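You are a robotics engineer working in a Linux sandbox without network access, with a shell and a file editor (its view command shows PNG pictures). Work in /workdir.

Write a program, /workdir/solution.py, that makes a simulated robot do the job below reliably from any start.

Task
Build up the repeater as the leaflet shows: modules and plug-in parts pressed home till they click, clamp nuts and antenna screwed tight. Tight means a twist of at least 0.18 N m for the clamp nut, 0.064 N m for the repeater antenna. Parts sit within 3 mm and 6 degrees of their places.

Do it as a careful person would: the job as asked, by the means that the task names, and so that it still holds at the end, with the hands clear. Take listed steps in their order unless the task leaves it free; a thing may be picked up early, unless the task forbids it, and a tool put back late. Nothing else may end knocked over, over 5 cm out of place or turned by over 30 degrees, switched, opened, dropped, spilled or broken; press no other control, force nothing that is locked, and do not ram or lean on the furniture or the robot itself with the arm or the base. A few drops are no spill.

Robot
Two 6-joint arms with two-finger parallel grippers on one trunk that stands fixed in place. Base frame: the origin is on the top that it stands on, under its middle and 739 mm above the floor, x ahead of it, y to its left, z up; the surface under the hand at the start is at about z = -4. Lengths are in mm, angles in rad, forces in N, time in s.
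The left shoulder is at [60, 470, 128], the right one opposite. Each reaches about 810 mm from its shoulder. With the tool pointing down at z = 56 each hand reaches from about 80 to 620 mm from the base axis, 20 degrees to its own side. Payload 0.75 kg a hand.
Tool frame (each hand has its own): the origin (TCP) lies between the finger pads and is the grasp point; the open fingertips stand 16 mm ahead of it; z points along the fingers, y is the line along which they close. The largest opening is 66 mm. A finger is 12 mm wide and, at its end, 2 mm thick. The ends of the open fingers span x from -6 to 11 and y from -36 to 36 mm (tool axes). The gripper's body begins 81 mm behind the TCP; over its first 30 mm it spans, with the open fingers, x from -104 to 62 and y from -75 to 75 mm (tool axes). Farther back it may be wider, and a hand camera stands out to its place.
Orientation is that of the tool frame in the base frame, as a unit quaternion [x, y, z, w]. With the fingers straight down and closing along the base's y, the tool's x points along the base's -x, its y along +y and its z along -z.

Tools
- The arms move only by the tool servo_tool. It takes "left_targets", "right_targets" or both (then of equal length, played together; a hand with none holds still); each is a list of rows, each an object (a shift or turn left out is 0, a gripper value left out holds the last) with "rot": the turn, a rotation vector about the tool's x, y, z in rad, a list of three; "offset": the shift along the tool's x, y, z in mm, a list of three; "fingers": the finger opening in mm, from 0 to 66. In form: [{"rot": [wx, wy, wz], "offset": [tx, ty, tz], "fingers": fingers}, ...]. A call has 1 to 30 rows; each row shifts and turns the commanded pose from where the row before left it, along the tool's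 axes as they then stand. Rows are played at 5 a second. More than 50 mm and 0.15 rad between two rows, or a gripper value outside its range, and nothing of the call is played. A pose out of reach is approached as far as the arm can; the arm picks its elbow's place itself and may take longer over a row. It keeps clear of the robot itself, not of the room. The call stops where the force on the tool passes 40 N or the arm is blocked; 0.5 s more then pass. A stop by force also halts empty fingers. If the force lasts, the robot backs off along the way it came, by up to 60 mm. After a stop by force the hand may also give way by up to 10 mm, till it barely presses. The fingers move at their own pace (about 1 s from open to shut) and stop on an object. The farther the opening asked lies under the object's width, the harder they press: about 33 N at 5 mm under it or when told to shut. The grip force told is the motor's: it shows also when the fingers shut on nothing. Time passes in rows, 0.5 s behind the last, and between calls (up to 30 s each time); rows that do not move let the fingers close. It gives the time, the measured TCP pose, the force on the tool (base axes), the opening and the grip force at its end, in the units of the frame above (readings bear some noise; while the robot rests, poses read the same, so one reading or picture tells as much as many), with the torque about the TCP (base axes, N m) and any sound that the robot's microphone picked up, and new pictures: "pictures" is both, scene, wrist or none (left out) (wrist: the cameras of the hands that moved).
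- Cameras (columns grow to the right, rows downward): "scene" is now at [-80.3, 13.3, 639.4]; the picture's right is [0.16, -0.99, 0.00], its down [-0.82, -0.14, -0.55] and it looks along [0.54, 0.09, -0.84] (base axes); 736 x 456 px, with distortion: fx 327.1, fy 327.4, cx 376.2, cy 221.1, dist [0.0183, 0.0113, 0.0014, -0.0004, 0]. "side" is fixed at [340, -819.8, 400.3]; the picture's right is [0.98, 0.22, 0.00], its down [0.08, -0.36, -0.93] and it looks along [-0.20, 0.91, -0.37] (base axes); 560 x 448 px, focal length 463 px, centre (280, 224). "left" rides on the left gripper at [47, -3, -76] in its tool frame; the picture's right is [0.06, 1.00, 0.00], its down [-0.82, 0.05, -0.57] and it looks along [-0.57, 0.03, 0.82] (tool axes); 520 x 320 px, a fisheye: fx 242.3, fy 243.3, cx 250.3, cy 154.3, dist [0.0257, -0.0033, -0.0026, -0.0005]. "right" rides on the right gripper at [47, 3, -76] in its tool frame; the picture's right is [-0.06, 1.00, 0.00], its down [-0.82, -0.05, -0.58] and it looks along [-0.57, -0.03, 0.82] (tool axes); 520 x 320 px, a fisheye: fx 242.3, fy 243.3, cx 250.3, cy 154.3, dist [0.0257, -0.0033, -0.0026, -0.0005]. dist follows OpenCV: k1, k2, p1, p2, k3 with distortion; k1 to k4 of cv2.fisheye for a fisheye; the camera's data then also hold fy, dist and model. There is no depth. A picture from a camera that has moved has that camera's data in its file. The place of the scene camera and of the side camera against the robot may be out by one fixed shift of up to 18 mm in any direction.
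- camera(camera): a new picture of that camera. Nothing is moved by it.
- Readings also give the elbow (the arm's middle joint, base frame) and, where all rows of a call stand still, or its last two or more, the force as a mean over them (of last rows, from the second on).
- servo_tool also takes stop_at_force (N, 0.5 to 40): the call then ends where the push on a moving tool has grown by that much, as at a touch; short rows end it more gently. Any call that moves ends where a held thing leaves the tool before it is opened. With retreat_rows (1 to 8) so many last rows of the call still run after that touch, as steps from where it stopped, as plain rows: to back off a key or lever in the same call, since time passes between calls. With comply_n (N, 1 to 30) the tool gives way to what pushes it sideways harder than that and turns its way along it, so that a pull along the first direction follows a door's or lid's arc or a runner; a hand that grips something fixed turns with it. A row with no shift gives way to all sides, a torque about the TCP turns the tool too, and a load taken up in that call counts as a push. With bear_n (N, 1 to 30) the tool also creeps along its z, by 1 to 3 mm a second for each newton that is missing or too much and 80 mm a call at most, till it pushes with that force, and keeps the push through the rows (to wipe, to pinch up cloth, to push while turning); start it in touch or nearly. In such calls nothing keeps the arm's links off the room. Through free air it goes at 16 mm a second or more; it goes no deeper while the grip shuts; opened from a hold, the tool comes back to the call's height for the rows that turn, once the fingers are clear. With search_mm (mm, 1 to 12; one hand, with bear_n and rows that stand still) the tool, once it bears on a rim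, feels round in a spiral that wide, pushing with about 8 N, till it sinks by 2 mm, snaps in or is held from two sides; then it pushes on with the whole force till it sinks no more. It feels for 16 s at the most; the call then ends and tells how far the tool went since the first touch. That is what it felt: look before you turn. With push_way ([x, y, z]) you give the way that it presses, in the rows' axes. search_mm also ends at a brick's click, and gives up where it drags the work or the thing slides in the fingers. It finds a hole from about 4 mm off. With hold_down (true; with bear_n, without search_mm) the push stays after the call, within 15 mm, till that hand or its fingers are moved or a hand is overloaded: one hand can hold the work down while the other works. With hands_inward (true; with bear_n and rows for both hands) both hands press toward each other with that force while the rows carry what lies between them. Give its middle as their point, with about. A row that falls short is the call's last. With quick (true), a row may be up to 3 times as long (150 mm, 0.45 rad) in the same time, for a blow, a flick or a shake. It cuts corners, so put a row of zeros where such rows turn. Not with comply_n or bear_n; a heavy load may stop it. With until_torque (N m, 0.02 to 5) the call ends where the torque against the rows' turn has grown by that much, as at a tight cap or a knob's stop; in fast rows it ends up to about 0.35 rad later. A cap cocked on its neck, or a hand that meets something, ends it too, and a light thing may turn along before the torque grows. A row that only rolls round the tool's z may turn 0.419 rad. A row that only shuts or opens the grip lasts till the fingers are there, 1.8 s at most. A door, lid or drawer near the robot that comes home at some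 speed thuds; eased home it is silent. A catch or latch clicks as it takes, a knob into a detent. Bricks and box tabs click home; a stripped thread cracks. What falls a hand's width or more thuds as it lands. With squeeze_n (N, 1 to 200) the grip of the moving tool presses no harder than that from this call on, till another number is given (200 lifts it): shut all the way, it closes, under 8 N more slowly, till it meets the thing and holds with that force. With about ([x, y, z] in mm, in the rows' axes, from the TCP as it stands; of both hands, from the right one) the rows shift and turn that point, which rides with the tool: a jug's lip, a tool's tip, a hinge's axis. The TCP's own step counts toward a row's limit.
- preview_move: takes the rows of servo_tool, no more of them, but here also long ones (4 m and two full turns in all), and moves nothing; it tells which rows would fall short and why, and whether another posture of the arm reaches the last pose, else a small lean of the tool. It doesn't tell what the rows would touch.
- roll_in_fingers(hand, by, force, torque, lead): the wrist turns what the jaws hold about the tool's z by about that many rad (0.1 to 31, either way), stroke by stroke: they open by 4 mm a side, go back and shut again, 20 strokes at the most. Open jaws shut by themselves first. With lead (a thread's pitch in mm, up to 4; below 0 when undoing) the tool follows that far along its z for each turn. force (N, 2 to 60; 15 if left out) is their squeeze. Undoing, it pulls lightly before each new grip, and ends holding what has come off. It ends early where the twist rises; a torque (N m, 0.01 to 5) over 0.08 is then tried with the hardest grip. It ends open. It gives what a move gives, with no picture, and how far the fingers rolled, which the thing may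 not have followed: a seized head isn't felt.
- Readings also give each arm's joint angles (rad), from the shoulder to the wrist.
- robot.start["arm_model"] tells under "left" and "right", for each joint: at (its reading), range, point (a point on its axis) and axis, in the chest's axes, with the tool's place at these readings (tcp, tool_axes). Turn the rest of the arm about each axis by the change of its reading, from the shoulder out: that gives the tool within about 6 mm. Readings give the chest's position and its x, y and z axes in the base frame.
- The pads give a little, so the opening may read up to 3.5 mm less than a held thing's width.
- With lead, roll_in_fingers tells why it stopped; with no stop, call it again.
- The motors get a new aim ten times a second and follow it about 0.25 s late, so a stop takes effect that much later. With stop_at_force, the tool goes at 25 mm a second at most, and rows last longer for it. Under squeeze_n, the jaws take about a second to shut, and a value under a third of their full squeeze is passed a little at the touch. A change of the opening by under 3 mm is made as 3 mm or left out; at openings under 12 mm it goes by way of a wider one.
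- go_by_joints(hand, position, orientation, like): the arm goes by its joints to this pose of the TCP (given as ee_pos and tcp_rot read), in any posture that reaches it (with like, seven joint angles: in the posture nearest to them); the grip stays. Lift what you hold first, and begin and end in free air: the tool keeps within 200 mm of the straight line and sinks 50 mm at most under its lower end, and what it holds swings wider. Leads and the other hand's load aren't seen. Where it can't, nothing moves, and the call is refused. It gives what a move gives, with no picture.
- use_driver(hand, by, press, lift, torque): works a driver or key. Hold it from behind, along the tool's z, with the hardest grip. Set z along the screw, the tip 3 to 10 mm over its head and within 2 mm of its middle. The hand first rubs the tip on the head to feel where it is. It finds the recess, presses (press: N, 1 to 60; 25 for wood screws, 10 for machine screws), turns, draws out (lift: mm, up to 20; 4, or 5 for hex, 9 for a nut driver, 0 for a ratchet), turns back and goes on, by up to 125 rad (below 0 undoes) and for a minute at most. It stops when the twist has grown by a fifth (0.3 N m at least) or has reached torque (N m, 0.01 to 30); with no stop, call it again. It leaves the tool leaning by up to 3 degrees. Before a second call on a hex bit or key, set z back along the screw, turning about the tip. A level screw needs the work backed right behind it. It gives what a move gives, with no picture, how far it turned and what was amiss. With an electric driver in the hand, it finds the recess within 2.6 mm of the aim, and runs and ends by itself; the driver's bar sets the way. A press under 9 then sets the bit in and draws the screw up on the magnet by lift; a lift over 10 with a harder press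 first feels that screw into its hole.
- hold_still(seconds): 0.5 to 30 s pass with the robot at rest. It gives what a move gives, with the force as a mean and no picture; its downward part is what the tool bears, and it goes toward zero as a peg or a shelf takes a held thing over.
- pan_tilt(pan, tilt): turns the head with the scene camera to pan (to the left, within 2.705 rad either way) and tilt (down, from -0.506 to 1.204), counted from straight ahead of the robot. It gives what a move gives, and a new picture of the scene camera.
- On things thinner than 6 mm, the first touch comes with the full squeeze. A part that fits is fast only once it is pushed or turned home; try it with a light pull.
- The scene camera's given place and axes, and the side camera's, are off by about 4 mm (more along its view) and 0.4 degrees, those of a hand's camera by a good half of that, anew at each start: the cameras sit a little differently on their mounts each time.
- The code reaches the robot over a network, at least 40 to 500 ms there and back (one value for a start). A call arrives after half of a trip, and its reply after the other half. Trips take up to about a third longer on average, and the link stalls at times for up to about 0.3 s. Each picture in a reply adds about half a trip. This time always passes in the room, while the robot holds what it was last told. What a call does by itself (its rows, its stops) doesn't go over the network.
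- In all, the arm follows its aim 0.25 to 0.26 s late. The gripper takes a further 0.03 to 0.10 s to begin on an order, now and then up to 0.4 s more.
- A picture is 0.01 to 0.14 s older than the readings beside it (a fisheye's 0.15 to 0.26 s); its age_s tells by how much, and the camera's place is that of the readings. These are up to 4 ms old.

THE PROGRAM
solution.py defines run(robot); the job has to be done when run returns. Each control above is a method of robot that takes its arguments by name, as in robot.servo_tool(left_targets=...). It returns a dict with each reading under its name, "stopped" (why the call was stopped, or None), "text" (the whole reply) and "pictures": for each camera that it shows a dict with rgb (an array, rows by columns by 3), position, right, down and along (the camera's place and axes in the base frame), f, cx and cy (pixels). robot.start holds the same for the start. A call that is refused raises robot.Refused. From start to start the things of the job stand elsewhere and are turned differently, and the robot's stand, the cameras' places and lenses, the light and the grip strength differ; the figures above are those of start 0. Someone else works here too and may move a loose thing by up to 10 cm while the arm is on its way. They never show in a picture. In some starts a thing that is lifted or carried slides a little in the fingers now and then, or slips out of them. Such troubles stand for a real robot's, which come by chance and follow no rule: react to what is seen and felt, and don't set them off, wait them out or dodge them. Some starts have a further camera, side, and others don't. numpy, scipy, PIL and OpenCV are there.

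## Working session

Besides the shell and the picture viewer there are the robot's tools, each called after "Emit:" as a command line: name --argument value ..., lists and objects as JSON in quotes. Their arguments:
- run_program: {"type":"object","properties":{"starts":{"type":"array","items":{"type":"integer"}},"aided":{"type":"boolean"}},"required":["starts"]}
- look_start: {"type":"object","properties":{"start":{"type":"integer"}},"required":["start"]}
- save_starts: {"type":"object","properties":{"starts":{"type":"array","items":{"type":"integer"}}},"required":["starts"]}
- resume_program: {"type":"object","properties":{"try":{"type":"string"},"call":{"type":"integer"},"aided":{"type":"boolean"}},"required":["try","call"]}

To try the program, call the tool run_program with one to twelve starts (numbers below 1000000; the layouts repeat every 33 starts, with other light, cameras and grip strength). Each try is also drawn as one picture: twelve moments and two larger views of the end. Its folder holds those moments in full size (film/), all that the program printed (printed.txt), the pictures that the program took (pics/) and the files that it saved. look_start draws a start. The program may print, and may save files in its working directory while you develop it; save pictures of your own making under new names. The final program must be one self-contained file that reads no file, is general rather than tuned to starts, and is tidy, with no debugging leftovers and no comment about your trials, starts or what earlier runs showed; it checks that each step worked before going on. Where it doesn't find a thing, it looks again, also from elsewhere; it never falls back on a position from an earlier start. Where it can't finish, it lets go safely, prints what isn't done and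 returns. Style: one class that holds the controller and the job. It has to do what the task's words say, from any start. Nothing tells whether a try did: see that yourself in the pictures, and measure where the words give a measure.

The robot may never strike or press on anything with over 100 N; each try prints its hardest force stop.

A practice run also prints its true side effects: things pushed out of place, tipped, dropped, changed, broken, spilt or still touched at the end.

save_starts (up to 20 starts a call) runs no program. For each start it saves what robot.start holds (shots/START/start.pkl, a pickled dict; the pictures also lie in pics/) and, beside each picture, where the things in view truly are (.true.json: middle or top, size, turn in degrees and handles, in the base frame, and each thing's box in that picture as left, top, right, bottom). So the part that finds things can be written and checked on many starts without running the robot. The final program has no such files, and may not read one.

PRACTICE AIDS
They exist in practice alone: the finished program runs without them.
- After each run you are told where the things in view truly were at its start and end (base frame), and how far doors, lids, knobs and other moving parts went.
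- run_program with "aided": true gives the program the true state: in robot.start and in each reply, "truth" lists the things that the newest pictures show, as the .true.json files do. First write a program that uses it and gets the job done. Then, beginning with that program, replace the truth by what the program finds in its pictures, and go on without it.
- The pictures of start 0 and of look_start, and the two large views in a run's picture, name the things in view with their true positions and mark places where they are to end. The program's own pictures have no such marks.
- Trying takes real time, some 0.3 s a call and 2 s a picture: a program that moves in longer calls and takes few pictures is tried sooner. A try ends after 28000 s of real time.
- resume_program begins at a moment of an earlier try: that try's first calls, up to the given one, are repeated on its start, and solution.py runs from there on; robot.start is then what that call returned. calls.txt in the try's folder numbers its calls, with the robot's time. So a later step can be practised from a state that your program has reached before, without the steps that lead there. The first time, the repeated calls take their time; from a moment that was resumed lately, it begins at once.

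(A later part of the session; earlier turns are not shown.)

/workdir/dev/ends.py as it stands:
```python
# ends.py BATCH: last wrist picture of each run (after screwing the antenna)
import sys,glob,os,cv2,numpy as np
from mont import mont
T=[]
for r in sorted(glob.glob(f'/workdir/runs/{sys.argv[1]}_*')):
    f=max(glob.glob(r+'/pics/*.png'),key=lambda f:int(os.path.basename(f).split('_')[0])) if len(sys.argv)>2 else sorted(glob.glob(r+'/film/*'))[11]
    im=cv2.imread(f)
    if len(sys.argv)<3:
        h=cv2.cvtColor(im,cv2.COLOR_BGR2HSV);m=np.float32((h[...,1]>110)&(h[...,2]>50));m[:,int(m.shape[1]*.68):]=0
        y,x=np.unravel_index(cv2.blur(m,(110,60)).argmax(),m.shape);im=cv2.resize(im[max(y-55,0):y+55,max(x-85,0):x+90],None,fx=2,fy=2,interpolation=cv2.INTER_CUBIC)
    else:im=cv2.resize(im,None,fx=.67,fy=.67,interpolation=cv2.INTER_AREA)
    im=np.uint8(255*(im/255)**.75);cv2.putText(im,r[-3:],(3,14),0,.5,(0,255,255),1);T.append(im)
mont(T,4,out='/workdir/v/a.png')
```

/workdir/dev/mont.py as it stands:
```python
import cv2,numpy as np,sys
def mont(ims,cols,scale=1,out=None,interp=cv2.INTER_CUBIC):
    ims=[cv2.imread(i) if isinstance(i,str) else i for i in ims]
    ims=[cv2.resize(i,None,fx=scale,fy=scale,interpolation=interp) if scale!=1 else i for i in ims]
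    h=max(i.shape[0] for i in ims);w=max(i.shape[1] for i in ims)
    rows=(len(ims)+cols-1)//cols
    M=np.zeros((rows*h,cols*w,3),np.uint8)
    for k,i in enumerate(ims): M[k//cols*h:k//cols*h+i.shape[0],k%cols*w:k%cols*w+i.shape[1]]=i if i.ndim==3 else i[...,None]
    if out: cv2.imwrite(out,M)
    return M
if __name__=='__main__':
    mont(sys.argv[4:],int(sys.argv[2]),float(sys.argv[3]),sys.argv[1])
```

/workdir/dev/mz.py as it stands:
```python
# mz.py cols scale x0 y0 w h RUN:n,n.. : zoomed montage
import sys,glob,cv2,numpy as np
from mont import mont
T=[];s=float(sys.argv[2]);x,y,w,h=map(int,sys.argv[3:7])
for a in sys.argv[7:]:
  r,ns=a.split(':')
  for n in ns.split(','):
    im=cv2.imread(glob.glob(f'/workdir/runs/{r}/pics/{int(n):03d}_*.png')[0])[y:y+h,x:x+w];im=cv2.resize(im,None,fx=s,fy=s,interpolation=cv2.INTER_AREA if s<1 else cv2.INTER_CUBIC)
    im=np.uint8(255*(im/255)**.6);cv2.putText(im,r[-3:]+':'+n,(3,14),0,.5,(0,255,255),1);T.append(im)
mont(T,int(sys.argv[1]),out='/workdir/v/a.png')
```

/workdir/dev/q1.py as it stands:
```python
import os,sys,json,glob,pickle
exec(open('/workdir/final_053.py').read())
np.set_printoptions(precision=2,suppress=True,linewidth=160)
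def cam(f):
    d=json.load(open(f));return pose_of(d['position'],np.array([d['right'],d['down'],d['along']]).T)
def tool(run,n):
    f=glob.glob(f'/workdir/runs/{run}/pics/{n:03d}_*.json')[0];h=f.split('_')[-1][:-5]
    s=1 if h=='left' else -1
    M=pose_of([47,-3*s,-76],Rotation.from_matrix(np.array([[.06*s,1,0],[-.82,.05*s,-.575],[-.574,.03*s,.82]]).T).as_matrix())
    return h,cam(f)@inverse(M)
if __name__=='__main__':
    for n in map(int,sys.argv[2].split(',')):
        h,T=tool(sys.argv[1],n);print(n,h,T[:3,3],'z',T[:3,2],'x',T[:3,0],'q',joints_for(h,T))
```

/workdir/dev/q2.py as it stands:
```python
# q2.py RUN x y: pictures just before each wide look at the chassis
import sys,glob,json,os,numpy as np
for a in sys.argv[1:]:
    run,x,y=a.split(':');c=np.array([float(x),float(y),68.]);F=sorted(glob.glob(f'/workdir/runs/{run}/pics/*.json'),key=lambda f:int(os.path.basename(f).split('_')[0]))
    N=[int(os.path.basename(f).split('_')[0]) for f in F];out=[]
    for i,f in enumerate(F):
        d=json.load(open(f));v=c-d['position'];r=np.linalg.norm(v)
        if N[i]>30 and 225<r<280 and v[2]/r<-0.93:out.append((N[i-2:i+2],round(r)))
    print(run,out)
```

View /workdir/v/a.png

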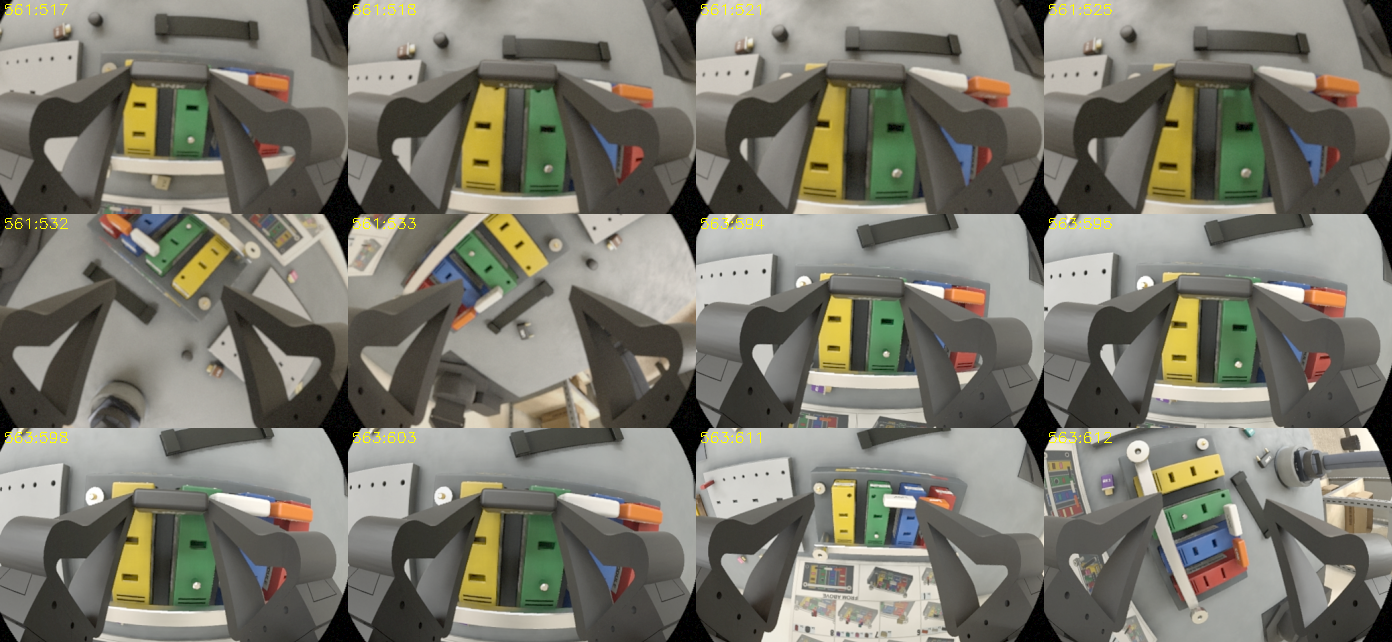

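```bash
cd /workdir/dev; python mz.py 4 1.0 90 20 340 200 053_start561:493,497,499,508,516,517 055_start563:569,580,582,588,592,594; python q1.py 053_start561 493,497,499,508,516,517,521,525; python q1.py 055_start563 569,580,582,588,592,594,598,603; sed -n 1,94p ../src/p5_kit.py
```

```text
493 right [ 502.64 -143.72   63.57] z [-0.01  0.24 -0.97] x [-0.02  0.97  0.24] q [0.56 0.67 1.14 0.22 1.22 2.04]
497 right [ 500.25 -129.09   58.03] z [-0.01  0.24 -0.97] x [-0.05  0.97  0.24] q [0.58 0.7  1.1  0.22 1.23 2.04]
499 right [  71.12 -146.96   43.72] z [ 0.23  0.13 -0.96] x [0.82 0.51 0.27] q [ 1.69  0.02  2.23 -0.35  0.81 -1.77]
508 left [ 113.76 -124.58   61.8 ] z [-0.62 -0.4  -0.68] x [ 0.58  0.35 -0.74] q [-1.24  0.82  1.07 -0.88  1.18  1.67]
516 left [  86.85 -142.77   64.41] z [-0.61 -0.41 -0.68] x [ 0.59  0.35 -0.73] q [-1.3   0.84  1.01 -0.86  1.15  1.6 ]
517 left [250.03  84.15 147.53] z [-0.48 -0.06 -0.88] x [-0.88 -0.02  0.48] q [-0.92  0.41  1.35 -0.43  1.64 -0.92]
521 left [253.07  86.13 103.34] z [-0.7  -0.06 -0.71] x [-0.72 -0.01  0.7 ] q [-0.84  0.58  1.32 -0.6   1.73 -0.82]
525 left [253.33  86.39 103.31] z [-0.7  -0.06 -0.72] x [-0.72  0.    0.7 ] q [-0.84  0.58  1.33 -0.6   1.73 -0.81]
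569 left [145.04 -83.78  66.2 ] z [ 0.23 -0.14 -0.96] x [-0.81  0.52 -0.27] q [-1.5   0.68  1.11  0.24  1.2  -0.99]
580 left [164.1  -88.68  56.89] z [ 0.21 -0.13 -0.97] x [-0.81  0.53 -0.25] q [-1.46  0.72  1.07  0.21  1.2  -0.94]
582 left [125.15 248.28  45.01] z [-0.23 -0.15 -0.96] x [ 0.86  0.44 -0.27] q [-1.04 -0.21  2.5  -0.37  0.87  1.86]
588 left [168.16 276.22  41.85] z [-0.68 -0.4  -0.61] x [ 0.55  0.27 -0.79] q [-0.44  0.16  2.4  -0.74  1.3   2.7 ]
592 left [133.2  254.87  53.64] z [-0.68 -0.4  -0.61] x [ 0.55  0.27 -0.79] q [-0.57  0.07  2.47 -0.84  1.26  2.63]
594 left [247.05  -0.68 134.36] z [-0.44 -0.01 -0.9 ] x [-0.9   0.03  0.44] q [-1.04  0.73  0.84 -0.4   1.79 -1.06]
598 left [248.01   0.42  98.83] z [-0.47 -0.01 -0.89] x [-0.89  0.02  0.46] q [-1.03  0.75  0.93 -0.42  1.71 -1.01]
603 left [248.45   0.73  98.11] z [-0.48 -0.02 -0.88] x [-0.88  0.02  0.48] q [-1.02  0.74  0.95 -0.44  1.7  -1.01]


def pinches(frame, width, points, angles, depths, final=True, cost=0.0):
    """Grasps that close along a frame's y, come from its z turned by an angle, and reach a depth past a point.

    Each row holds the tool's pose in the part's frame, the width, a cost and whether the part can be
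    seated from it. Earlier points and depths are preferred.
    """
    rows = []
    for (i, point), angle, (k, depth), flip in itertools.product(enumerate(points), angles, enumerate(depths), (0, np.pi)):
        pose = shift(*point) @ frame @ turn("y", np.pi + angle * DEG) @ turn("z", flip) @ shift(*(depth * EZ - FINGER_TIP))
        rows.append(np.r_[pose.ravel(), width, cost + 0.35 * i + 0.3 * k, final])
    return np.array(rows)


def fits_hand(shape, rows):
    """Which grasps keep the hand off the part, and the fingertips too when it stands off."""
    poses, body = rows[:, :16].reshape(-1, 4, 4), [(shape, np.eye(4))]
    return ((clearance(balls_at(poses, HAND_BALLS), body) > 8)
            & (clearance(balls_at(poses, finger_balls(rows[0, 16] + 4)), body) > 1)
            & (clearance(balls_at(poses @ shift(z=-STANDOFF), finger_balls(0)), body) > 6))


STANDOFF = 48.0
ACROSS_X, ACROSS_Y, ACROSS_Z = turn("z", np.pi / 2), np.eye(4), turn("x", np.pi / 2)
UPRIGHT, UPSIDE_DOWN = np.eye(4), turn("x", np.pi)
ON_BACK, ON_FRONT = turn("x", -np.pi / 2), turn("x", np.pi / 2)
ON_LEFT, ON_RIGHT = turn("y", -np.pi / 2), turn("y", np.pi / 2)


# By kind: how proud of its seat a part stands till it is made fast, how far it may tilt there,
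# and from which side, in its own frame, a camera best sees how it lies.
KINDS = {"module": (11, 0.06, (1, 1.3, 1)), "bar": (2, 0.05, (0.3, 0.5, 1)), "nut": (6, 0.15, (0.4, 0.4, 1)),
         "link": (2, 0.2, (0.5, 1, 0.5)), "fuse": (4.5, 0.4, (0.5, 1, 0.5)), "crystal": (2, 0.25, (0.5, 1, 0.5)),
         "knob": (2, 0.2, (0.5, 0.5, 1)), "key": (4, 0.15, (0.5, 1, 0.7)), "antenna": (3.5, 0.12, (1, 1, 1))}
FLAT_PLUGS = ("link", "fuse", "crystal", "key")
PLUGS = (*FLAT_PLUGS, "knob")


def part_of(name, kind, paint, shape, seat, depth, grasps, rests, turns, spots=()):
    """A part of the kit: its seat in the chassis's frame, how deep it goes in, and in how many turns it looks alike."""
    low, high = np.min(shape.boxes, (0, 1)), np.max(shape.boxes, (0, 1))
    corners = np.array(list(itertools.product(*zip(low, high))))
    skin = np.array(list(itertools.product(*(np.linspace(a, b, int((b - a) / 16) + 2) for a, b in zip(low, high)))))
    middle, grasps = (low + high) / 2, np.vstack([rows[fits_hand(shape, rows)] for rows in grasps])
    slant = np.arccos(unit(place(grasps[:, :16].reshape(-1, 4, 4), HAND_CAMERA))[:, 2]) / DEG
    views = 0.04 * np.maximum(abs(slant - 34) - 16, 0) + 5 * (slant > 55)
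    proud, tilt, side = KINDS[kind]
    return Record(
        proud=proud, tilt=tilt, sides=np.array(list(itertools.product((-1, 1), repeat=3))) * side,
        lift=75.0 if kind == "module" else 40.0,
        name=name, kind=kind, paint=paint, model=shape, seat=shift(*seat), depth=depth, spots=np.reshape(spots, (-1, 7)),
        middle=middle, size=high - low, top=high[2], balls=np.c_[skin, np.zeros(len(skin))],
        rests=[shift(z=-place(rest, corners - middle)[:, 2].min()) @ rest @ shift(*-middle) for rest in rests],
        twins=turn("z", np.arange(turns) * 2 * np.pi / turns),
        grasps=Record(poses=grasps[:, :16].reshape(-1, 4, 4), widths=grasps[:, 16], costs=grasps[:, 17],
                      final=grasps[:, 18] > 0, views=views),
        tints=[paint], stands=[], holder=None, pose=None, trace=None, sure=False, seated=False,
        ruled_out=[], blocked=[], misses=0, presses=0, attempts=0)


def module(name, paint, slot):
    body = block(32, 119.3, 2.5, 59.9, paint, 0.9)
    body.edges = body.edges[body.edges[:, 8] > -0.5]
    at_foot = body.edges[:, 11] < -0.5
    body.edges[at_foot, 9:12] = -body.edges[at_foot, 6:9]
    body.boxes = solid((-16, -60, 0), (16, 60, 60)).boxes
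    pieces = [body, oblong(at(0, 32.7, 60), 24.8, 6.3, "dark"), oblong(at(0, -60, 46.1), 29.8, 9.3, "light", up=EZ)]
    pieces += [disc(at(x, -60, z), 4, "light", EZ) for x in (-11, 11) for z in (34.1, 55)]
    pieces += [oblong(at(16 * side, 0, 30), 70.2, 30.3, "light", side * EY, EZ) for side in (-1, 1)]
    pieces += [disc(at(x, LINK_Y, 60), 5.3, "dark") for x in (-9, 9) if abs(BAYS[paint] + x) < 80]
    pieces += [oblong(at(0, FRONT_Y, 60), *slot, "dark"),
               rod(4.3, (60, 70), "light", y=REAR_Y) if paint == "green" else oblong(at(0, REAR_Y, 60), *slot, "dark")]
    spots = [(x, 60 * side, z, 0, side, 0, side) for x in (-8, -4, 0, 4, 8) for z in (44, 48) for side in (-1, 1)]
    spots += [(x, y, 30 + 30 * side, 0, 0, side, side) for x in (-8, 8) for y in (-38, -25, 0, 25, 42) for side in (-1, 1)]
    grasps = [pinches(ACROSS_X, 32, [(0, 0, 42), (0, -18, 42), (0, 18, 42)], range(-180, 180, 10), [3]),
              pinches(ACROSS_Z, 60, [(0, -4, 30), (0, -30, 30), (0, 34, 30)], range(0, 360, 10), [3, -4], final=False)]
    return part_of(name, "module", paint, model(*pieces), (BAYS[paint], -0.3, BAY_FLOOR), 25.3, grasps,
                   [ON_LEFT, ON_RIGHT, UPRIGHT, UPSIDE_DOWN, ON_BACK, ON_FRONT], 1, spots)


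def plug(name, kind, paint, shape, x, y, body, depth):
    """A flat plug-in part; its frame lies under the middle of its body."""
    width, thickness, height = body
    span = height if kind == "link" else height + depth
    grasps = [pinches(ACROSS_X, width, [(0, 0, height - d) for d in (11, 8.5, 6)], np.arange(-135, 136, 7.5), [4, 2, 0]),
              pinches(ACROSS_Y, thickness, [(0, 0, height - 12)], range(-30, 31, 15), [0], cost=0.3),
              pinches(ACROSS_Y, thickness, [(0, 0, height - 12)], (-90, -60, -45, 45, 60, 90), [0], cost=1.5),
              pinches(ACROSS_Z, span, [(0, 0, height - span / 2)], range(0, 360, 15), [3, 1], final=False, cost=1.5)]
    part = part_of(name, kind, paint, shape, (x, y, MODULE_TOP), depth, grasps, [ON_BACK, ON_LEFT, UPSIDE_DOWN], 2)
    part.rests, part.stands = part.rests[:1], part.rests[1:] + [UPRIGHT]
    return part
```

View /workdir/v/a.png

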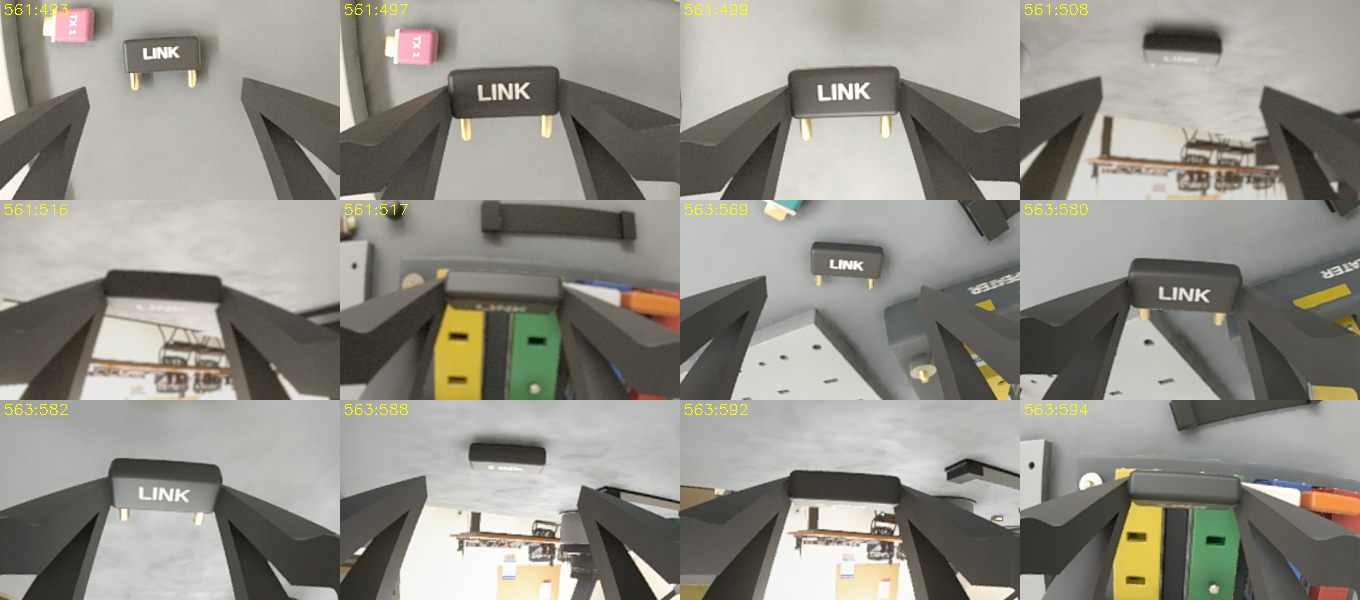

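Emit:
run_program --starts '[575,576,577,578,579,580,581,582,583,584]'

```text
start 575: the program ran to its end; ended at 1947 s after 754 calls; force stops 0; side effects: none; picture: runs/056_start575/film.png
truly, at the start (base frame, mm): clamp bar middle [206.0, 67.0, 8.0], turned -74.0 degrees; power module middle [116.0, 286.0, 7.0], turned 34.0 degrees; receiver module middle [313.0, 546.0, 7.0], turned 165.0 degrees; control module middle [447.0, 460.0, 7.0], turned -136.0 degrees; transmitter module middle [282.0, 269.0, 21.0], turned -74.0 degrees; orange link plug middle [250.0, -379.0, -3.0], turned -106.0 degrees; white link plug middle [537.0, -152.0, -3.0], turned 108.0 degrees; black link plug middle [365.0, -61.0, -3.0], turned -175.0 degrees; purple channel crystal middle [408.0, -345.0, -3.0], turned 92.0 degrees; teal channel crystal middle [604.0, -343.0, -3.0], turned -173.0 degrees; pink channel crystal middle [504.0, -251.0, -3.0], turned -175.0 degrees; brown channel crystal middle [158.0, -215.0, -3.0], turned 149.0 degrees; blade fuse middle [536.0, -331.0, -4.0], turned -31.0 degrees; blade fuse middle [247.0, -181.0, -4.0], turned -78.0 degrees; plan key middle [307.0, -301.0, 22.0], turned -84.0 degrees; squelch knob middle [376.0, -169.0, 18.0], turned -101.0 degrees
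truly, at the end (base frame, mm): clamp bar middle [378.0, 99.0, 68.0], turned 96.0 degrees; power module middle [324.0, 172.0, 33.0], turned -84.0 degrees; receiver module middle [330.0, 120.0, 33.0], turned -84.0 degrees; control module middle [335.0, 68.0, 38.0], turned -84.0 degrees; transmitter module middle [341.0, 17.0, 33.0], turned -84.0 degrees; orange link plug middle [279.0, 141.0, 68.0], turned 96.0 degrees; white link plug middle [285.0, 89.0, 68.0], turned 96.0 degrees; black link plug middle [290.0, 37.0, 68.0], turned 97.0 degrees; purple channel crystal middle [314.0, 118.0, 71.0], turned 96.0 degrees; teal channel crystal middle [344.0, 122.0, 71.0], turned 97.0 degrees; pink channel crystal middle [325.0, 15.0, 71.0], turned 96.0 degrees; brown channel crystal middle [355.0, 18.0, 71.0], turned 96.0 degrees; blade fuse middle [308.0, 170.0, 69.0], turned -83.0 degrees; blade fuse middle [338.0, 173.0, 69.0], turned 95.0 degrees; plan key middle [320.0, 66.0, 76.0], turned 95.0 degrees; squelch knob middle [349.0, 70.0, 72.0], turned -51.0 degrees
The repeater is built up.

start 576: the program ran to its end; ended at 2059 s after 820 calls; force stops 0; side effects: none; picture: runs/056_start576/film.png
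truly, at the start (base frame, mm): clamp bar middle [238.0, 40.0, 15.0], turned -92.0 degrees; power module middle [468.0, 372.0, 14.0], turned -89.0 degrees; receiver module middle [183.0, 272.0, 14.0], turned -7.0 degrees; control module middle [388.0, 528.0, 14.0], turned -81.0 degrees; transmitter module middle [314.0, 313.0, 14.0], turned -31.0 degrees; orange link plug middle [216.0, -420.0, 4.0], turned -178.0 degrees; white link plug middle [347.0, -413.0, 4.0], turned -173.0 degrees; black link plug middle [212.0, -174.0, 4.0], turned 72.0 degrees; purple channel crystal middle [334.0, -122.0, 4.0], turned 63.0 degrees; teal channel crystal middle [516.0, -223.0, 4.0], turned 163.0 degrees; pink channel crystal middle [169.0, -45.0, 4.0], turned 78.0 degrees; brown channel crystal middle [532.0, -387.0, 4.0], turned 74.0 degrees; blade fuse middle [105.0, 84.0, 3.0], turned 162.0 degrees; blade fuse middle [474.0, -414.0, 3.0], turned -41.0 degrees; plan key middle [273.0, -348.0, 29.0], turned -91.0 degrees; squelch knob middle [334.0, -348.0, 25.0], turned 129.0 degrees
truly, at the end (base frame, mm): clamp bar middle [399.0, 38.0, 75.0], turned 88.0 degrees; power module middle [356.0, 118.0, 40.0], turned -91.0 degrees; receiver module middle [354.0, 66.0, 40.0], turned -92.0 degrees; control module middle [353.0, 14.0, 45.0], turned -92.0 degrees; transmitter module middle [351.0, -38.0, 40.0], turned -92.0 degrees; orange link plug middle [307.0, 94.0, 75.0], turned 89.0 degrees; white link plug middle [305.0, 42.0, 75.0], turned 89.0 degrees; black link plug middle [304.0, -10.0, 75.0], turned 89.0 degrees; purple channel crystal middle [338.0, 67.0, 78.0], turned 89.0 degrees; teal channel crystal middle [368.0, 66.0, 78.0], turned 89.0 degrees; pink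 channel crystal middle [335.0, -37.0, 78.0], turned 88.0 degrees; brown channel crystal middle [365.0, -38.0, 78.0], turned 88.0 degrees; blade fuse middle [340.0, 119.0, 76.0], turned 89.0 degrees; blade fuse middle [370.0, 118.0, 76.0], turned 88.0 degrees; plan key middle [336.0, 15.0, 83.0], turned -92.0 degrees; squelch knob middle [367.0, 14.0, 79.0], turned -53.0 degrees
transmitter module, attempt 1: it has slid too far in the fingers
antenna, attempt 1: it does not stand in its seat
The repeater is built up.

start 577: the program ran to its end; ended at 2171 s after 814 calls; force stops 0; side effects: none; picture: runs/056_start577/film.png
truly, at the start (base frame, mm): clamp bar middle [121.0, 16.0, 9.0], turned -94.0 degrees; power module middle [274.0, 496.0, 8.0], turned 163.0 degrees; receiver module middle [243.0, 236.0, 8.0], turned -88.0 degrees; control module middle [153.0, 347.0, 8.0], turned -69.0 degrees; transmitter module middle [376.0, 353.0, 8.0], turned -1.0 degrees; orange link plug middle [35.0, -132.0, -2.0], turned 92.0 degrees; white link plug middle [183.0, -186.0, -2.0], turned 112.0 degrees; black link plug middle [141.0, -323.0, -2.0], turned 160.0 degrees; purple channel crystal middle [411.0, -35.0, -2.0], turned -83.0 degrees; teal channel crystal middle [535.0, -192.0, -2.0], turned -124.0 degrees; pink channel crystal middle [111.0, -179.0, -2.0], turned 46.0 degrees; brown channel crystal middle [205.0, -411.0, -2.0], turned -105.0 degrees; blade fuse middle [376.0, -119.0, -3.0], turned 107.0 degrees; blade fuse middle [182.0, -7.0, -3.0], turned -17.0 degrees; plan key middle [253.0, -352.0, 23.0], turned -86.0 degrees; squelch knob middle [451.0, -340.0, 1.0], turned 178.0 degrees
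truly, at the end (base frame, mm): clamp bar middle [343.0, 45.0, 69.0], turned 94.0 degrees; power module middle [292.0, 119.0, 34.0], turned -86.0 degrees; receiver module middle [296.0, 67.0, 34.0], turned -86.0 degrees; control module middle [299.0, 16.0, 39.0], turned -86.0 degrees; transmitter module middle [303.0, -36.0, 34.0], turned -86.0 degrees; orange link plug middle [246.0, 90.0, 69.0], turned 94.0 degrees; white link plug middle [250.0, 39.0, 69.0], turned 94.0 degrees; black link plug middle [253.0, -13.0, 69.0], turned 94.0 degrees; purple channel crystal middle [280.0, 67.0, 72.0], turned 94.0 degrees; teal channel crystal middle [310.0, 68.0, 72.0], turned 94.0 degrees; pink channel crystal middle [287.0, -37.0, 72.0], turned 94.0 degrees; brown channel crystal middle [317.0, -35.0, 72.0], turned 94.0 degrees; blade fuse middle [276.0, 119.0, 70.0], turned 94.0 degrees; blade fuse middle [306.0, 120.0, 70.0], turned 94.0 degrees; plan key middle [284.0, 14.0, 77.0], turned 94.0 degrees; squelch knob middle [313.0, 17.0, 73.0], turned 143.0 degrees
receiver module, attempt 1: stopped in row 12 (left hand): the held thing left the tool; the commanded pose is now the measured one
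squelch knob, attempt 1: it does not go in
The repeater is built up.

start 578: the program ran to its end; ended at 1953 s after 764 calls; force stops 0; side effects: none; picture: runs/056_start578/film.png
truly, at the start (base frame, mm): clamp bar middle [221.0, 80.0, 11.0], turned -89.0 degrees; power module middle [333.0, 372.0, 10.0], turned 97.0 degrees; receiver module middle [126.0, 181.0, 10.0], turned -159.0 degrees; control module middle [261.0, 275.0, 10.0], turned -93.0 degrees; transmitter module middle [482.0, 388.0, 10.0], turned 94.0 degrees; orange link plug middle [455.0, 48.0, 0.0], turned -63.0 degrees; white link plug middle [646.0, -219.0, 0.0], turned 30.0 degrees; black link plug middle [157.0, -374.0, 0.0], turned 154.0 degrees; purple channel crystal middle [494.0, -249.0, 0.0], turned -109.0 degrees; teal channel crystal middle [555.0, -300.0, 0.0], turned -123.0 degrees; pink channel crystal middle [210.0, -265.0, 0.0], turned -43.0 degrees; brown channel crystal middle [92.0, -70.0, 0.0], turned -172.0 degrees; blade fuse middle [163.0, -8.0, -1.0], turned -8.0 degrees; blade fuse middle [488.0, -172.0, -1.0], turned 84.0 degrees; plan key middle [252.0, -316.0, 25.0], turned -92.0 degrees; squelch knob middle [147.0, -153.0, 3.0], turned -174.0 degrees
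truly, at the end (base frame, mm): clamp bar middle [384.0, 70.0, 71.0], turned -93.0 degrees; power module middle [342.0, 149.0, 36.0], turned -92.0 degrees; receiver module middle [339.0, 97.0, 36.0], turned -92.0 degrees; control module middle [337.0, 45.0, 41.0], turned -93.0 degrees; transmitter module middle [335.0, -7.0, 36.0], turned -92.0 degrees; orange link plug middle [293.0, 125.0, 71.0], turned 87.0 degrees; white link plug middle [290.0, 73.0, 71.0], turned 87.0 degrees; black link plug middle [288.0, 21.0, 71.0], turned 88.0 degrees; purple channel crystal middle [324.0, 98.0, 74.0], turned 89.0 degrees; teal channel crystal middle [353.0, 97.0, 74.0], turned 88.0 degrees; pink channel crystal middle [319.0, -6.0, 74.0], turned 88.0 degrees; brown channel crystal middle [349.0, -7.0, 74.0], turned 87.0 degrees; blade fuse middle [326.0, 150.0, 73.0], turned 88.0 degrees; blade fuse middle [356.0, 148.0, 72.0], turned 87.0 degrees; plan key middle [321.0, 46.0, 79.0], turned 90.0 degrees; squelch knob middle [351.0, 45.0, 75.0], turned 94.0 degrees
The repeater is built up.

start 579: the program ran to its end; ended at 1870 s after 728 calls; force stops 0; side effects: none; picture: runs/056_start579/film.png
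truly, at the start (base frame, mm): clamp bar middle [164.0, 91.0, 7.0], turned -72.0 degrees; power module middle [290.0, 498.0, 6.0], turned 35.0 degrees; receiver module middle [391.0, 308.0, 6.0], turned -78.0 degrees; control module middle [483.0, 438.0, 6.0], turned -161.0 degrees; transmitter module middle [195.0, 298.0, 6.0], turned -96.0 degrees; orange link plug middle [471.0, -50.0, -4.0], turned -63.0 degrees; white link plug middle [129.0, -154.0, -4.0], turned 135.0 degrees; black link plug middle [582.0, -272.0, -4.0], turned -53.0 degrees; purple channel crystal middle [73.0, -227.0, -4.0], turned 174.0 degrees; teal channel crystal middle [508.0, -247.0, -4.0], turned 27.0 degrees; pink channel crystal middle [97.0, -275.0, -4.0], turned -109.0 degrees; brown channel crystal middle [459.0, -363.0, -4.0], turned -104.0 degrees; blade fuse middle [538.0, -336.0, -5.0], turned 36.0 degrees; blade fuse middle [198.0, -257.0, -5.0], turned -117.0 degrees; plan key middle [272.0, -301.0, 21.0], turned -90.0 degrees; squelch knob middle [391.0, -275.0, 17.0], turned 32.0 degrees
truly, at the end (base frame, mm): clamp bar middle [385.0, 90.0, 67.0], turned -90.0 degrees; power module middle [339.0, 168.0, 32.0], turned -90.0 degrees; receiver module middle [339.0, 116.0, 32.0], turned -90.0 degrees; control module middle [340.0, 64.0, 37.0], turned -90.0 degrees; transmitter module middle [340.0, 12.0, 32.0], turned -90.0 degrees; orange link plug middle [291.0, 141.0, 67.0], turned 91.0 degrees; white link plug middle [291.0, 90.0, 67.0], turned 90.0 degrees; black link plug middle [292.0, 38.0, 67.0], turned 91.0 degrees; purple channel crystal middle [323.0, 116.0, 70.0], turned 90.0 degrees; teal channel crystal middle [353.0, 116.0, 70.0], turned 90.0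 degrees; pink channel crystal middle [324.0, 12.0, 70.0], turned 91.0 degrees; brown channel crystal middle [354.0, 12.0, 70.0], turned 91.0 degrees; blade fuse middle [353.0, 168.0, 68.0], turned 90.0 degrees; blade fuse middle [323.0, 168.0, 69.0], turned 90.0 degrees; plan key middle [323.0, 63.0, 76.0], turned -90.0 degrees; squelch knob middle [354.0, 64.0, 71.0], turned 167.0 degrees
The repeater is built up.

start 580: the program ran to its end; ended at 2084 s after 791 calls; force stops 0; side effects: none; picture: runs/056_start580/film.png
truly, at the start (base frame, mm): clamp bar middle [207.0, 140.0, 12.0], turned -91.0 degrees; power module middle [421.0, 500.0, 11.0], turned -5.0 degrees; receiver module middle [377.0, 404.0, 25.0], turned -94.0 degrees; control module middle [285.0, 567.0, 11.0], turned -177.0 degrees; transmitter module middle [84.0, 283.0, 11.0], turned 88.0 degrees; orange link plug middle [63.0, -134.0, 1.0], turned 131.0 degrees; white link plug middle [578.0, -204.0, 1.0], turned 75.0 degrees; black link plug middle [125.0, -60.0, 1.0], turned 54.0 degrees; purple channel crystal middle [159.0, -161.0, 0.0], turned -155.0 degrees; teal channel crystal middle [182.0, -98.0, 0.0], turned 16.0 degrees; pink channel crystal middle [195.0, -26.0, 0.0], turned -24.0 degrees; brown channel crystal middle [443.0, 42.0, 0.0], turned -73.0 degrees; blade fuse middle [479.0, -289.0, -1.0], turned -123.0 degrees; blade fuse middle [487.0, -157.0, -1.0], turned -21.0 degrees; plan key middle [249.0, -227.0, 26.0], turned -91.0 degrees; squelch knob middle [406.0, -277.0, 4.0], turned -108.0 degrees
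truly, at the end (base frame, mm): clamp bar middle [373.0, 161.0, 71.0], turned 89.0 degrees; power module middle [330.0, 240.0, 36.0], turned -91.0 degrees; receiver module middle [328.0, 188.0, 36.0], turned -91.0 degrees; control module middle [327.0, 136.0, 41.0], turned -91.0 degrees; transmitter module middle [326.0, 84.0, 37.0], turned -91.0 degrees; orange link plug middle [281.0, 215.0, 72.0], turned 89.0 degrees; white link plug middle [280.0, 163.0, 72.0], turned 88.0 degrees; black link plug middle [279.0, 111.0, 72.0], turned 88.0 degrees; purple channel crystal middle [313.0, 188.0, 75.0], turned 89.0 degrees; teal channel crystal middle [343.0, 188.0, 74.0], turned 89.0 degrees; pink channel crystal middle [310.0, 84.0, 75.0], turned 87.0 degrees; brown channel crystal middle [340.0, 84.0, 75.0], turned 88.0 degrees; blade fuse middle [314.0, 240.0, 72.0], turned -91.0 degrees; blade fuse middle [344.0, 240.0, 72.0], turned 88.0 degrees; plan key middle [311.0, 136.0, 80.0], turned 89.0 degrees; squelch knob middle [341.0, 136.0, 76.0], turned 102.0 degrees
The repeater is built up.

start 581: the program ran to its end; ended at 2067 s after 811 calls; force stops 0; side effects: none; picture: runs/056_start581/film.png
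truly, at the start (base frame, mm): clamp bar middle [249.0, 22.0, 11.0], turned -82.0 degrees; power module middle [425.0, 436.0, 10.0], turned -149.0 degrees; receiver module middle [227.0, 284.0, 10.0], turned -145.0 degrees; control module middle [234.0, 520.0, 10.0], turned -155.0 degrees; transmitter module middle [470.0, 286.0, 10.0], turned 0.0 degrees; orange link plug middle [411.0, -376.0, 0.0], turned 11.0 degrees; white link plug middle [563.0, -385.0, 0.0], turned 103.0 degrees; black link plug middle [605.0, -204.0, 0.0], turned 31.0 degrees; purple channel crystal middle [504.0, -77.0, -1.0], turned 54.0 degrees; teal channel crystal middle [195.0, 38.0, -1.0], turned -150.0 degrees; pink channel crystal middle [268.0, -202.0, -1.0], turned -142.0 degrees; brown channel crystal middle [483.0, 65.0, -1.0], turned -20.0 degrees; blade fuse middle [255.0, -289.0, -2.0], turned 4.0 degrees; blade fuse middle [540.0, -191.0, -2.0], turned -90.0 degrees; plan key middle [343.0, -320.0, 25.0], turned -84.0 degrees; squelch knob middle [262.0, -120.0, 3.0], turned 150.0 degrees
truly, at the end (base frame, mm): clamp bar middle [418.0, 80.0, 70.0], turned 96.0 degrees; power module middle [364.0, 152.0, 36.0], turned -84.0 degrees; receiver module middle [370.0, 101.0, 36.0], turned -84.0 degrees; control module middle [375.0, 49.0, 41.0], turned -84.0 degrees; transmitter module middle [380.0, -3.0, 36.0], turned -84.0 degrees; orange link plug middle [319.0, 121.0, 71.0], turned 96.0 degrees; white link plug middle [325.0, 70.0, 71.0], turned 97.0 degrees; black link plug middle [330.0, 18.0, 71.0], turned 96.0 degrees; purple channel crystal middle [354.0, 99.0, 74.0], turned 95.0 degrees; teal channel crystal middle [384.0, 102.0, 74.0], turned 95.0 degrees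; pink channel crystal middle [365.0, -4.0, 74.0], turned 97.0 degrees; brown channel crystal middle [394.0, -1.0, 74.0], turned 95.0 degrees; blade fuse middle [348.0, 150.0, 72.0], turned 96.0 degrees; blade fuse middle [378.0, 154.0, 72.0], turned 96.0 degrees; plan key middle [359.0, 47.0, 79.0], turned -85.0 degrees; squelch knob middle [389.0, 50.0, 75.0], turned 78.0 degrees
black link, attempt 1: the fingers did not close on it
The repeater is built up.

start 582: the program ran to its end; ended at 1946 s after 787 calls; force stops 0; side effects: none; picture: runs/056_start582/film.png
truly, at the start (base frame, mm): clamp bar middle [244.0, -12.0, 15.0], turned -87.0 degrees; power module middle [444.0, 236.0, 14.0], turned 0.0 degrees; receiver module middle [293.0, 319.0, 14.0], turned -54.0 degrees; control module middle [238.0, 485.0, 14.0], turned -162.0 degrees; transmitter module middle [237.0, 191.0, 14.0], turned -97.0 degrees; orange link plug middle [102.0, -181.0, 4.0], turned 174.0 degrees; white link plug middle [149.0, -322.0, 4.0], turned -21.0 degrees; black link plug middle [165.0, 50.0, 4.0], turned -16.0 degrees; purple channel crystal middle [157.0, -129.0, 3.0], turned -162.0 degrees; teal channel crystal middle [531.0, -302.0, 3.0], turned -180.0 degrees; pink channel crystal middle [550.0, -347.0, 3.0], turned 117.0 degrees; brown channel crystal middle [476.0, -73.0, 3.0], turned -75.0 degrees; blade fuse middle [460.0, 70.0, 2.0], turned 144.0 degrees; blade fuse middle [282.0, -478.0, 2.0], turned -9.0 degrees; plan key middle [307.0, -389.0, 29.0], turned -86.0 degrees; squelch knob middle [214.0, -164.0, 7.0], turned 77.0 degrees
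truly, at the end (base frame, mm): clamp bar middle [398.0, 8.0, 74.0], turned -87.0 degrees; power module middle [347.0, 83.0, 39.0], turned -86.0 degrees; receiver module middle [350.0, 31.0, 39.0], turned -86.0 degrees; control module middle [354.0, -21.0, 44.0], turned -86.0 degrees; transmitter module middle [357.0, -73.0, 40.0], turned -86.0 degrees; orange link plug middle [301.0, 54.0, 75.0], turned 93.0 degrees; white link plug middle [304.0, 2.0, 75.0], turned 94.0 degrees; black link plug middle [307.0, -50.0, 75.0], turned 94.0 degrees; purple channel crystal middle [334.0, 30.0, 78.0], turned 94.0 degrees; teal channel crystal middle [364.0, 32.0, 77.0], turned 94.0 degrees; pink channel crystal middle [341.0, -74.0, 78.0], turned 94.0 degrees; brown channel crystal middle [371.0, -72.0, 78.0], turned 94.0 degrees; blade fuse middle [361.0, 83.0, 77.0], turned 94.0 degrees; blade fuse middle [331.0, 82.0, 75.0], turned 94.0 degrees; plan key middle [337.0, -22.0, 83.0], turned -86.0 degrees; squelch knob middle [368.0, -20.0, 79.0], turned -9.0 degrees
The repeater is built up.

start 583: the program ran to its end; ended at 2119 s after 757 calls; force stops 0; side effects: none; picture: runs/056_start583/film.png
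truly, at the start (base frame, mm): clamp bar middle [258.0, -7.0, 9.0], turned -89.0 degrees; power module middle [414.0, 310.0, 8.0], turned -133.0 degrees; receiver module middle [287.0, 205.0, 8.0], turned 109.0 degrees; control module middle [484.0, 467.0, 8.0], turned 61.0 degrees; transmitter module middle [215.0, 347.0, 8.0], turned 154.0 degrees; orange link plug middle [205.0, -432.0, -2.0], turned -79.0 degrees; white link plug middle [195.0, -108.0, -2.0], turned 22.0 degrees; black link plug middle [212.0, -252.0, -2.0], turned 162.0 degrees; purple channel crystal middle [70.0, -285.0, -3.0], turned 45.0 degrees; teal channel crystal middle [159.0, 105.0, -3.0], turned -161.0 degrees; pink channel crystal middle [563.0, -244.0, -3.0], turned 125.0 degrees; brown channel crystal middle [493.0, -115.0, -3.0], turned -156.0 degrees; blade fuse middle [557.0, -420.0, -4.0], turned -48.0 degrees; blade fuse middle [520.0, -335.0, -4.0], turned -67.0 degrees; plan key middle [299.0, -381.0, 23.0], turned -91.0 degrees; squelch knob middle [389.0, -177.0, 19.0], turned 97.0 degrees
truly, at the end (base frame, mm): clamp bar middle [419.0, 8.0, 68.0], turned 89.0 degrees; power module middle [375.0, 86.0, 33.0], turned -91.0 degrees; receiver module middle [374.0, 34.0, 33.0], turned -91.0 degrees; control module middle [373.0, -18.0, 38.0], turned -91.0 degrees; transmitter module middle [373.0, -70.0, 34.0], turned -91.0 degrees; orange link plug middle [326.0, 61.0, 69.0], turned 89.0 degrees; white link plug middle [326.0, 9.0, 69.0], turned 89.0 degrees; black link plug middle [325.0, -43.0, 69.0], turned 89.0 degrees; purple channel crystal middle [358.0, 34.0, 72.0], turned 89.0 degrees; teal channel crystal middle [388.0, 34.0, 71.0], turned 89.0 degrees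; pink channel crystal middle [357.0, -70.0, 72.0], turned 89.0 degrees; brown channel crystal middle [387.0, -70.0, 72.0], turned 89.0 degrees; blade fuse middle [359.0, 86.0, 69.0], turned 89.0 degrees; blade fuse middle [389.0, 86.0, 69.0], turned 89.0 degrees; plan key middle [358.0, -18.0, 77.0], turned 89.0 degrees; squelch knob middle [387.0, -18.0, 73.0], turned -46.0 degrees
The repeater is built up.

start 584: the program ran to its end; ended at 2085 s after 824 calls; force stops 0; side effects: none; picture: runs/056_start584/film.png
truly, at the start (base frame, mm): clamp bar middle [222.0, 164.0, 16.0], turned -81.0 degrees; power module middle [595.0, 421.0, 15.0], turned -126.0 degrees; receiver module middle [261.0, 534.0, 15.0], turned 80.0 degrees; control module middle [117.0, 270.0, 15.0], turned 180.0 degrees; transmitter module middle [441.0, 335.0, 15.0], turned 166.0 degrees; orange link plug middle [45.0, -128.0, 5.0], turned 17.0 degrees; white link plug middle [178.0, -193.0, 5.0], turned 49.0 degrees; black link plug middle [119.0, 50.0, 5.0], turned 9.0 degrees; purple channel crystal middle [520.0, -363.0, 5.0], turned -9.0 degrees; teal channel crystal middle [112.0, -259.0, 5.0], turned 179.0 degrees; pink channel crystal middle [359.0, -70.0, 5.0], turned -4.0 degrees; brown channel crystal middle [610.0, -209.0, 5.0], turned -156.0 degrees; blade fuse middle [215.0, -59.0, 4.0], turned -4.0 degrees; blade fuse middle [190.0, -385.0, 4.0], turned -146.0 degrees; plan key middle [258.0, -300.0, 30.0], turned -93.0 degrees; squelch knob middle [474.0, -382.0, 8.0], turned -50.0 degrees
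truly, at the end (base frame, mm): clamp bar middle [392.0, 85.0, 76.0], turned -93.0 degrees; power module middle [351.0, 164.0, 41.0], turned -93.0 degrees; receiver module middle [349.0, 112.0, 41.0], turned -93.0 degrees; control module middle [346.0, 60.0, 46.0], turned -93.0 degrees; transmitter module middle [343.0, 8.0, 41.0], turned -93.0 degrees; orange link plug middle [302.0, 140.0, 76.0], turned 87.0 degrees; white link plug middle [299.0, 88.0, 76.0], turned 88.0 degrees; black link plug middle [297.0, 36.0, 76.0], turned 88.0 degrees; purple channel crystal middle [333.0, 113.0, 79.0], turned 87.0 degrees; teal channel crystal middle [363.0, 111.0, 79.0], turned 87.0 degrees; pink channel crystal middle [327.0, 9.0, 79.0], turned 87.0 degrees; brown channel crystal middle [357.0, 7.0, 79.0], turned 87.0 degrees; blade fuse middle [365.0, 163.0, 77.0], turned 86.0 degrees; blade fuse middle [335.0, 165.0, 77.0], turned 86.0 degrees; plan key middle [330.0, 60.0, 84.0], turned 87.0 degrees; squelch knob middle [360.0, 59.0, 80.0], turned 146.0 degrees
squelch knob, attempt 1: it does not go in
antenna, attempt 1: it does not stand in its seat
The repeater is built up.
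```

```bash
cd /workdir; cd dev; python ends.py 056; cp ../v/a.png ../v/b.png; for r in 056_start576 056_start584; do ls ../runs/$r/pics | grep png | sed 's/.png//;s/right/r/;s/left/l/' | sort -n | tail -26 | tr '\n' ' '; echo; done; python q2.py 056_start576:353:40 056_start584:347:86
```

```text
743_r 745_r 748_r 750_r 754_r 756_r 757_r 760_r 768_r 770_r 772_r 773_r 780_r 782_r 783_r 786_r 789_r 792_r 796_r 797_r 844_r 846_r 847_r 849_r 850_r 880_r 
743_l 744_l 748_l 751_l 756_r 759_r 761_r 765_r 767_r 768_r 771_r 777_r 779_r 781_r 783_r 787_r 788_r 790_r 793_r 797_r 798_r 844_r 851_l 854_r 855_r 885_r 
056_start576 [([193, 197, 210, 211], 260), ([797, 844, 846, 847], 252)]
056_start584 [([720, 725, 735, 736], 244), ([798, 844, 851, 854], 244)]
```

View /workdir/v/b.png

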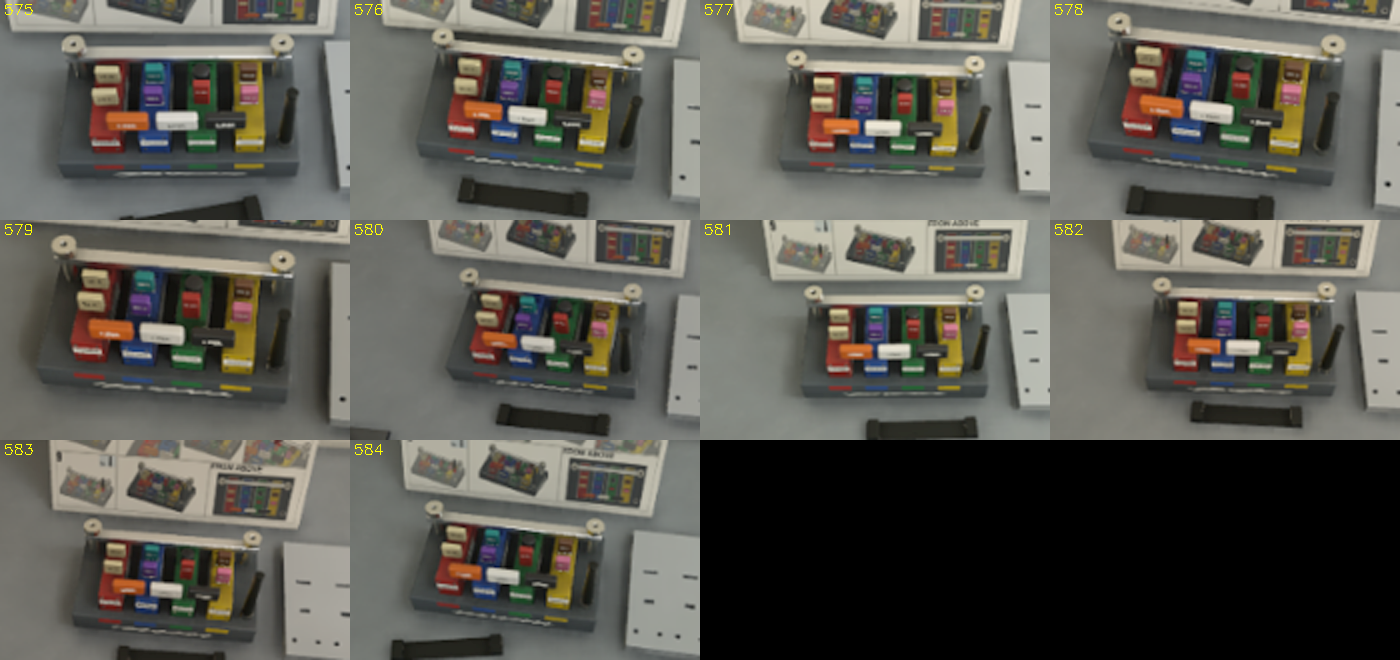

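```bash
cd /workdir/dev; python mz.py 4 0.67 0 0 520 320 056_start576:844,847,193,197,211 056_start584:844,854,885; cd ..; cmp solution.py final_053.py && cmp solution.py runs/056_start584/solution.py && echo "solution.py is the tested file"; python -m py_compile solution.py && echo compiles; grep -n -i -E "truth|open\(|pickle|imread|imwrite|debug|todo|trial|start [0-9]|earlier run" solution.py; grep -c "^class " solution.py; grep -n "print(" solution.py; head -8 solution.py; cat runs/05[356]_*/printed.txt | grep -v "built up" | sed 's/, attempt [0-9]//; s/stopped in row [0-9]* ([a-z]* hand): //' | cut -c1-80 | sort | uniq -c; cat runs/05[356]_*/printed.txt | grep -c "built up"; python dev/q2.py 053_start554:341:142
```

```text
solution.py is the tested file
compiles
528:    trials = (grid / sizes[:wide]) @ ways[:wide]
529:    score, skip = np.zeros(len(trials)), 1 + len(flow) // 170
531:        score += agreement(sight.view, line, np.tensordot(trials, flow[::skip], (1, 2)), skip)
532:    score = score / (sum(line.weights.sum() for line in lines) + 1e-9) - 0.006 * dot(trials, trials)
536:        guesses.append(trials[best])
1
2263:                print(f"{what}, attempt {count + 1}: {trouble}")
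2278:            print("Not done: taking the hands away.")
2280:        print(f"Not done: {', '.join(undone)}." if undone else "The repeater is built up.")
"""Builds up the repeater as its leaflet shows.

Every thing is found by fitting the edges of a model of it to the pictures.
The same fits calibrate the arms and tell how a part sits in the fingers.
Lengths are in mm, angles in rad, forces in N; poses are 4 x 4 matrices.
"""
import itertools
from types import SimpleNamespace as Record
      3 antenna: it does not stand in its seat
      2 black link: it does not stand in its seat
      1 black link: the fingers did not close on it
      1 clamp bar: the held thing left the tool; the commanded pose is now the measured 
      1 control module: the held thing left the tool; the commanded pose is now the meas
      1 left clamp nut: it does not stand in its seat
      1 left clamp nut: the fingers did not close on it
      1 left clamp nut: the held thing left the tool; the commanded pose is now the meas
      1 orange link: it is not where it was
      1 power module: it is not seen
      1 purple crystal: it does not go in
      1 purple crystal: it does not stand in its seat
      1 purple crystal: the fingers are blocked
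      1 rear fuse: it has slid too far in the fingers
      1 receiver module: it does not stand in its seat
      1 receiver module: the held thing left the tool; the commanded pose is now the mea
      1 right clamp nut: the force on the tool passed its limit at 40 N (the readings ar
      7 squelch knob: it does not go in
      1 transmitter module: it has slid too far in the fingers
34
053_start554 [([449, 450, 454, 457], 249), ([576, 579, 586, 587], 251)]
```

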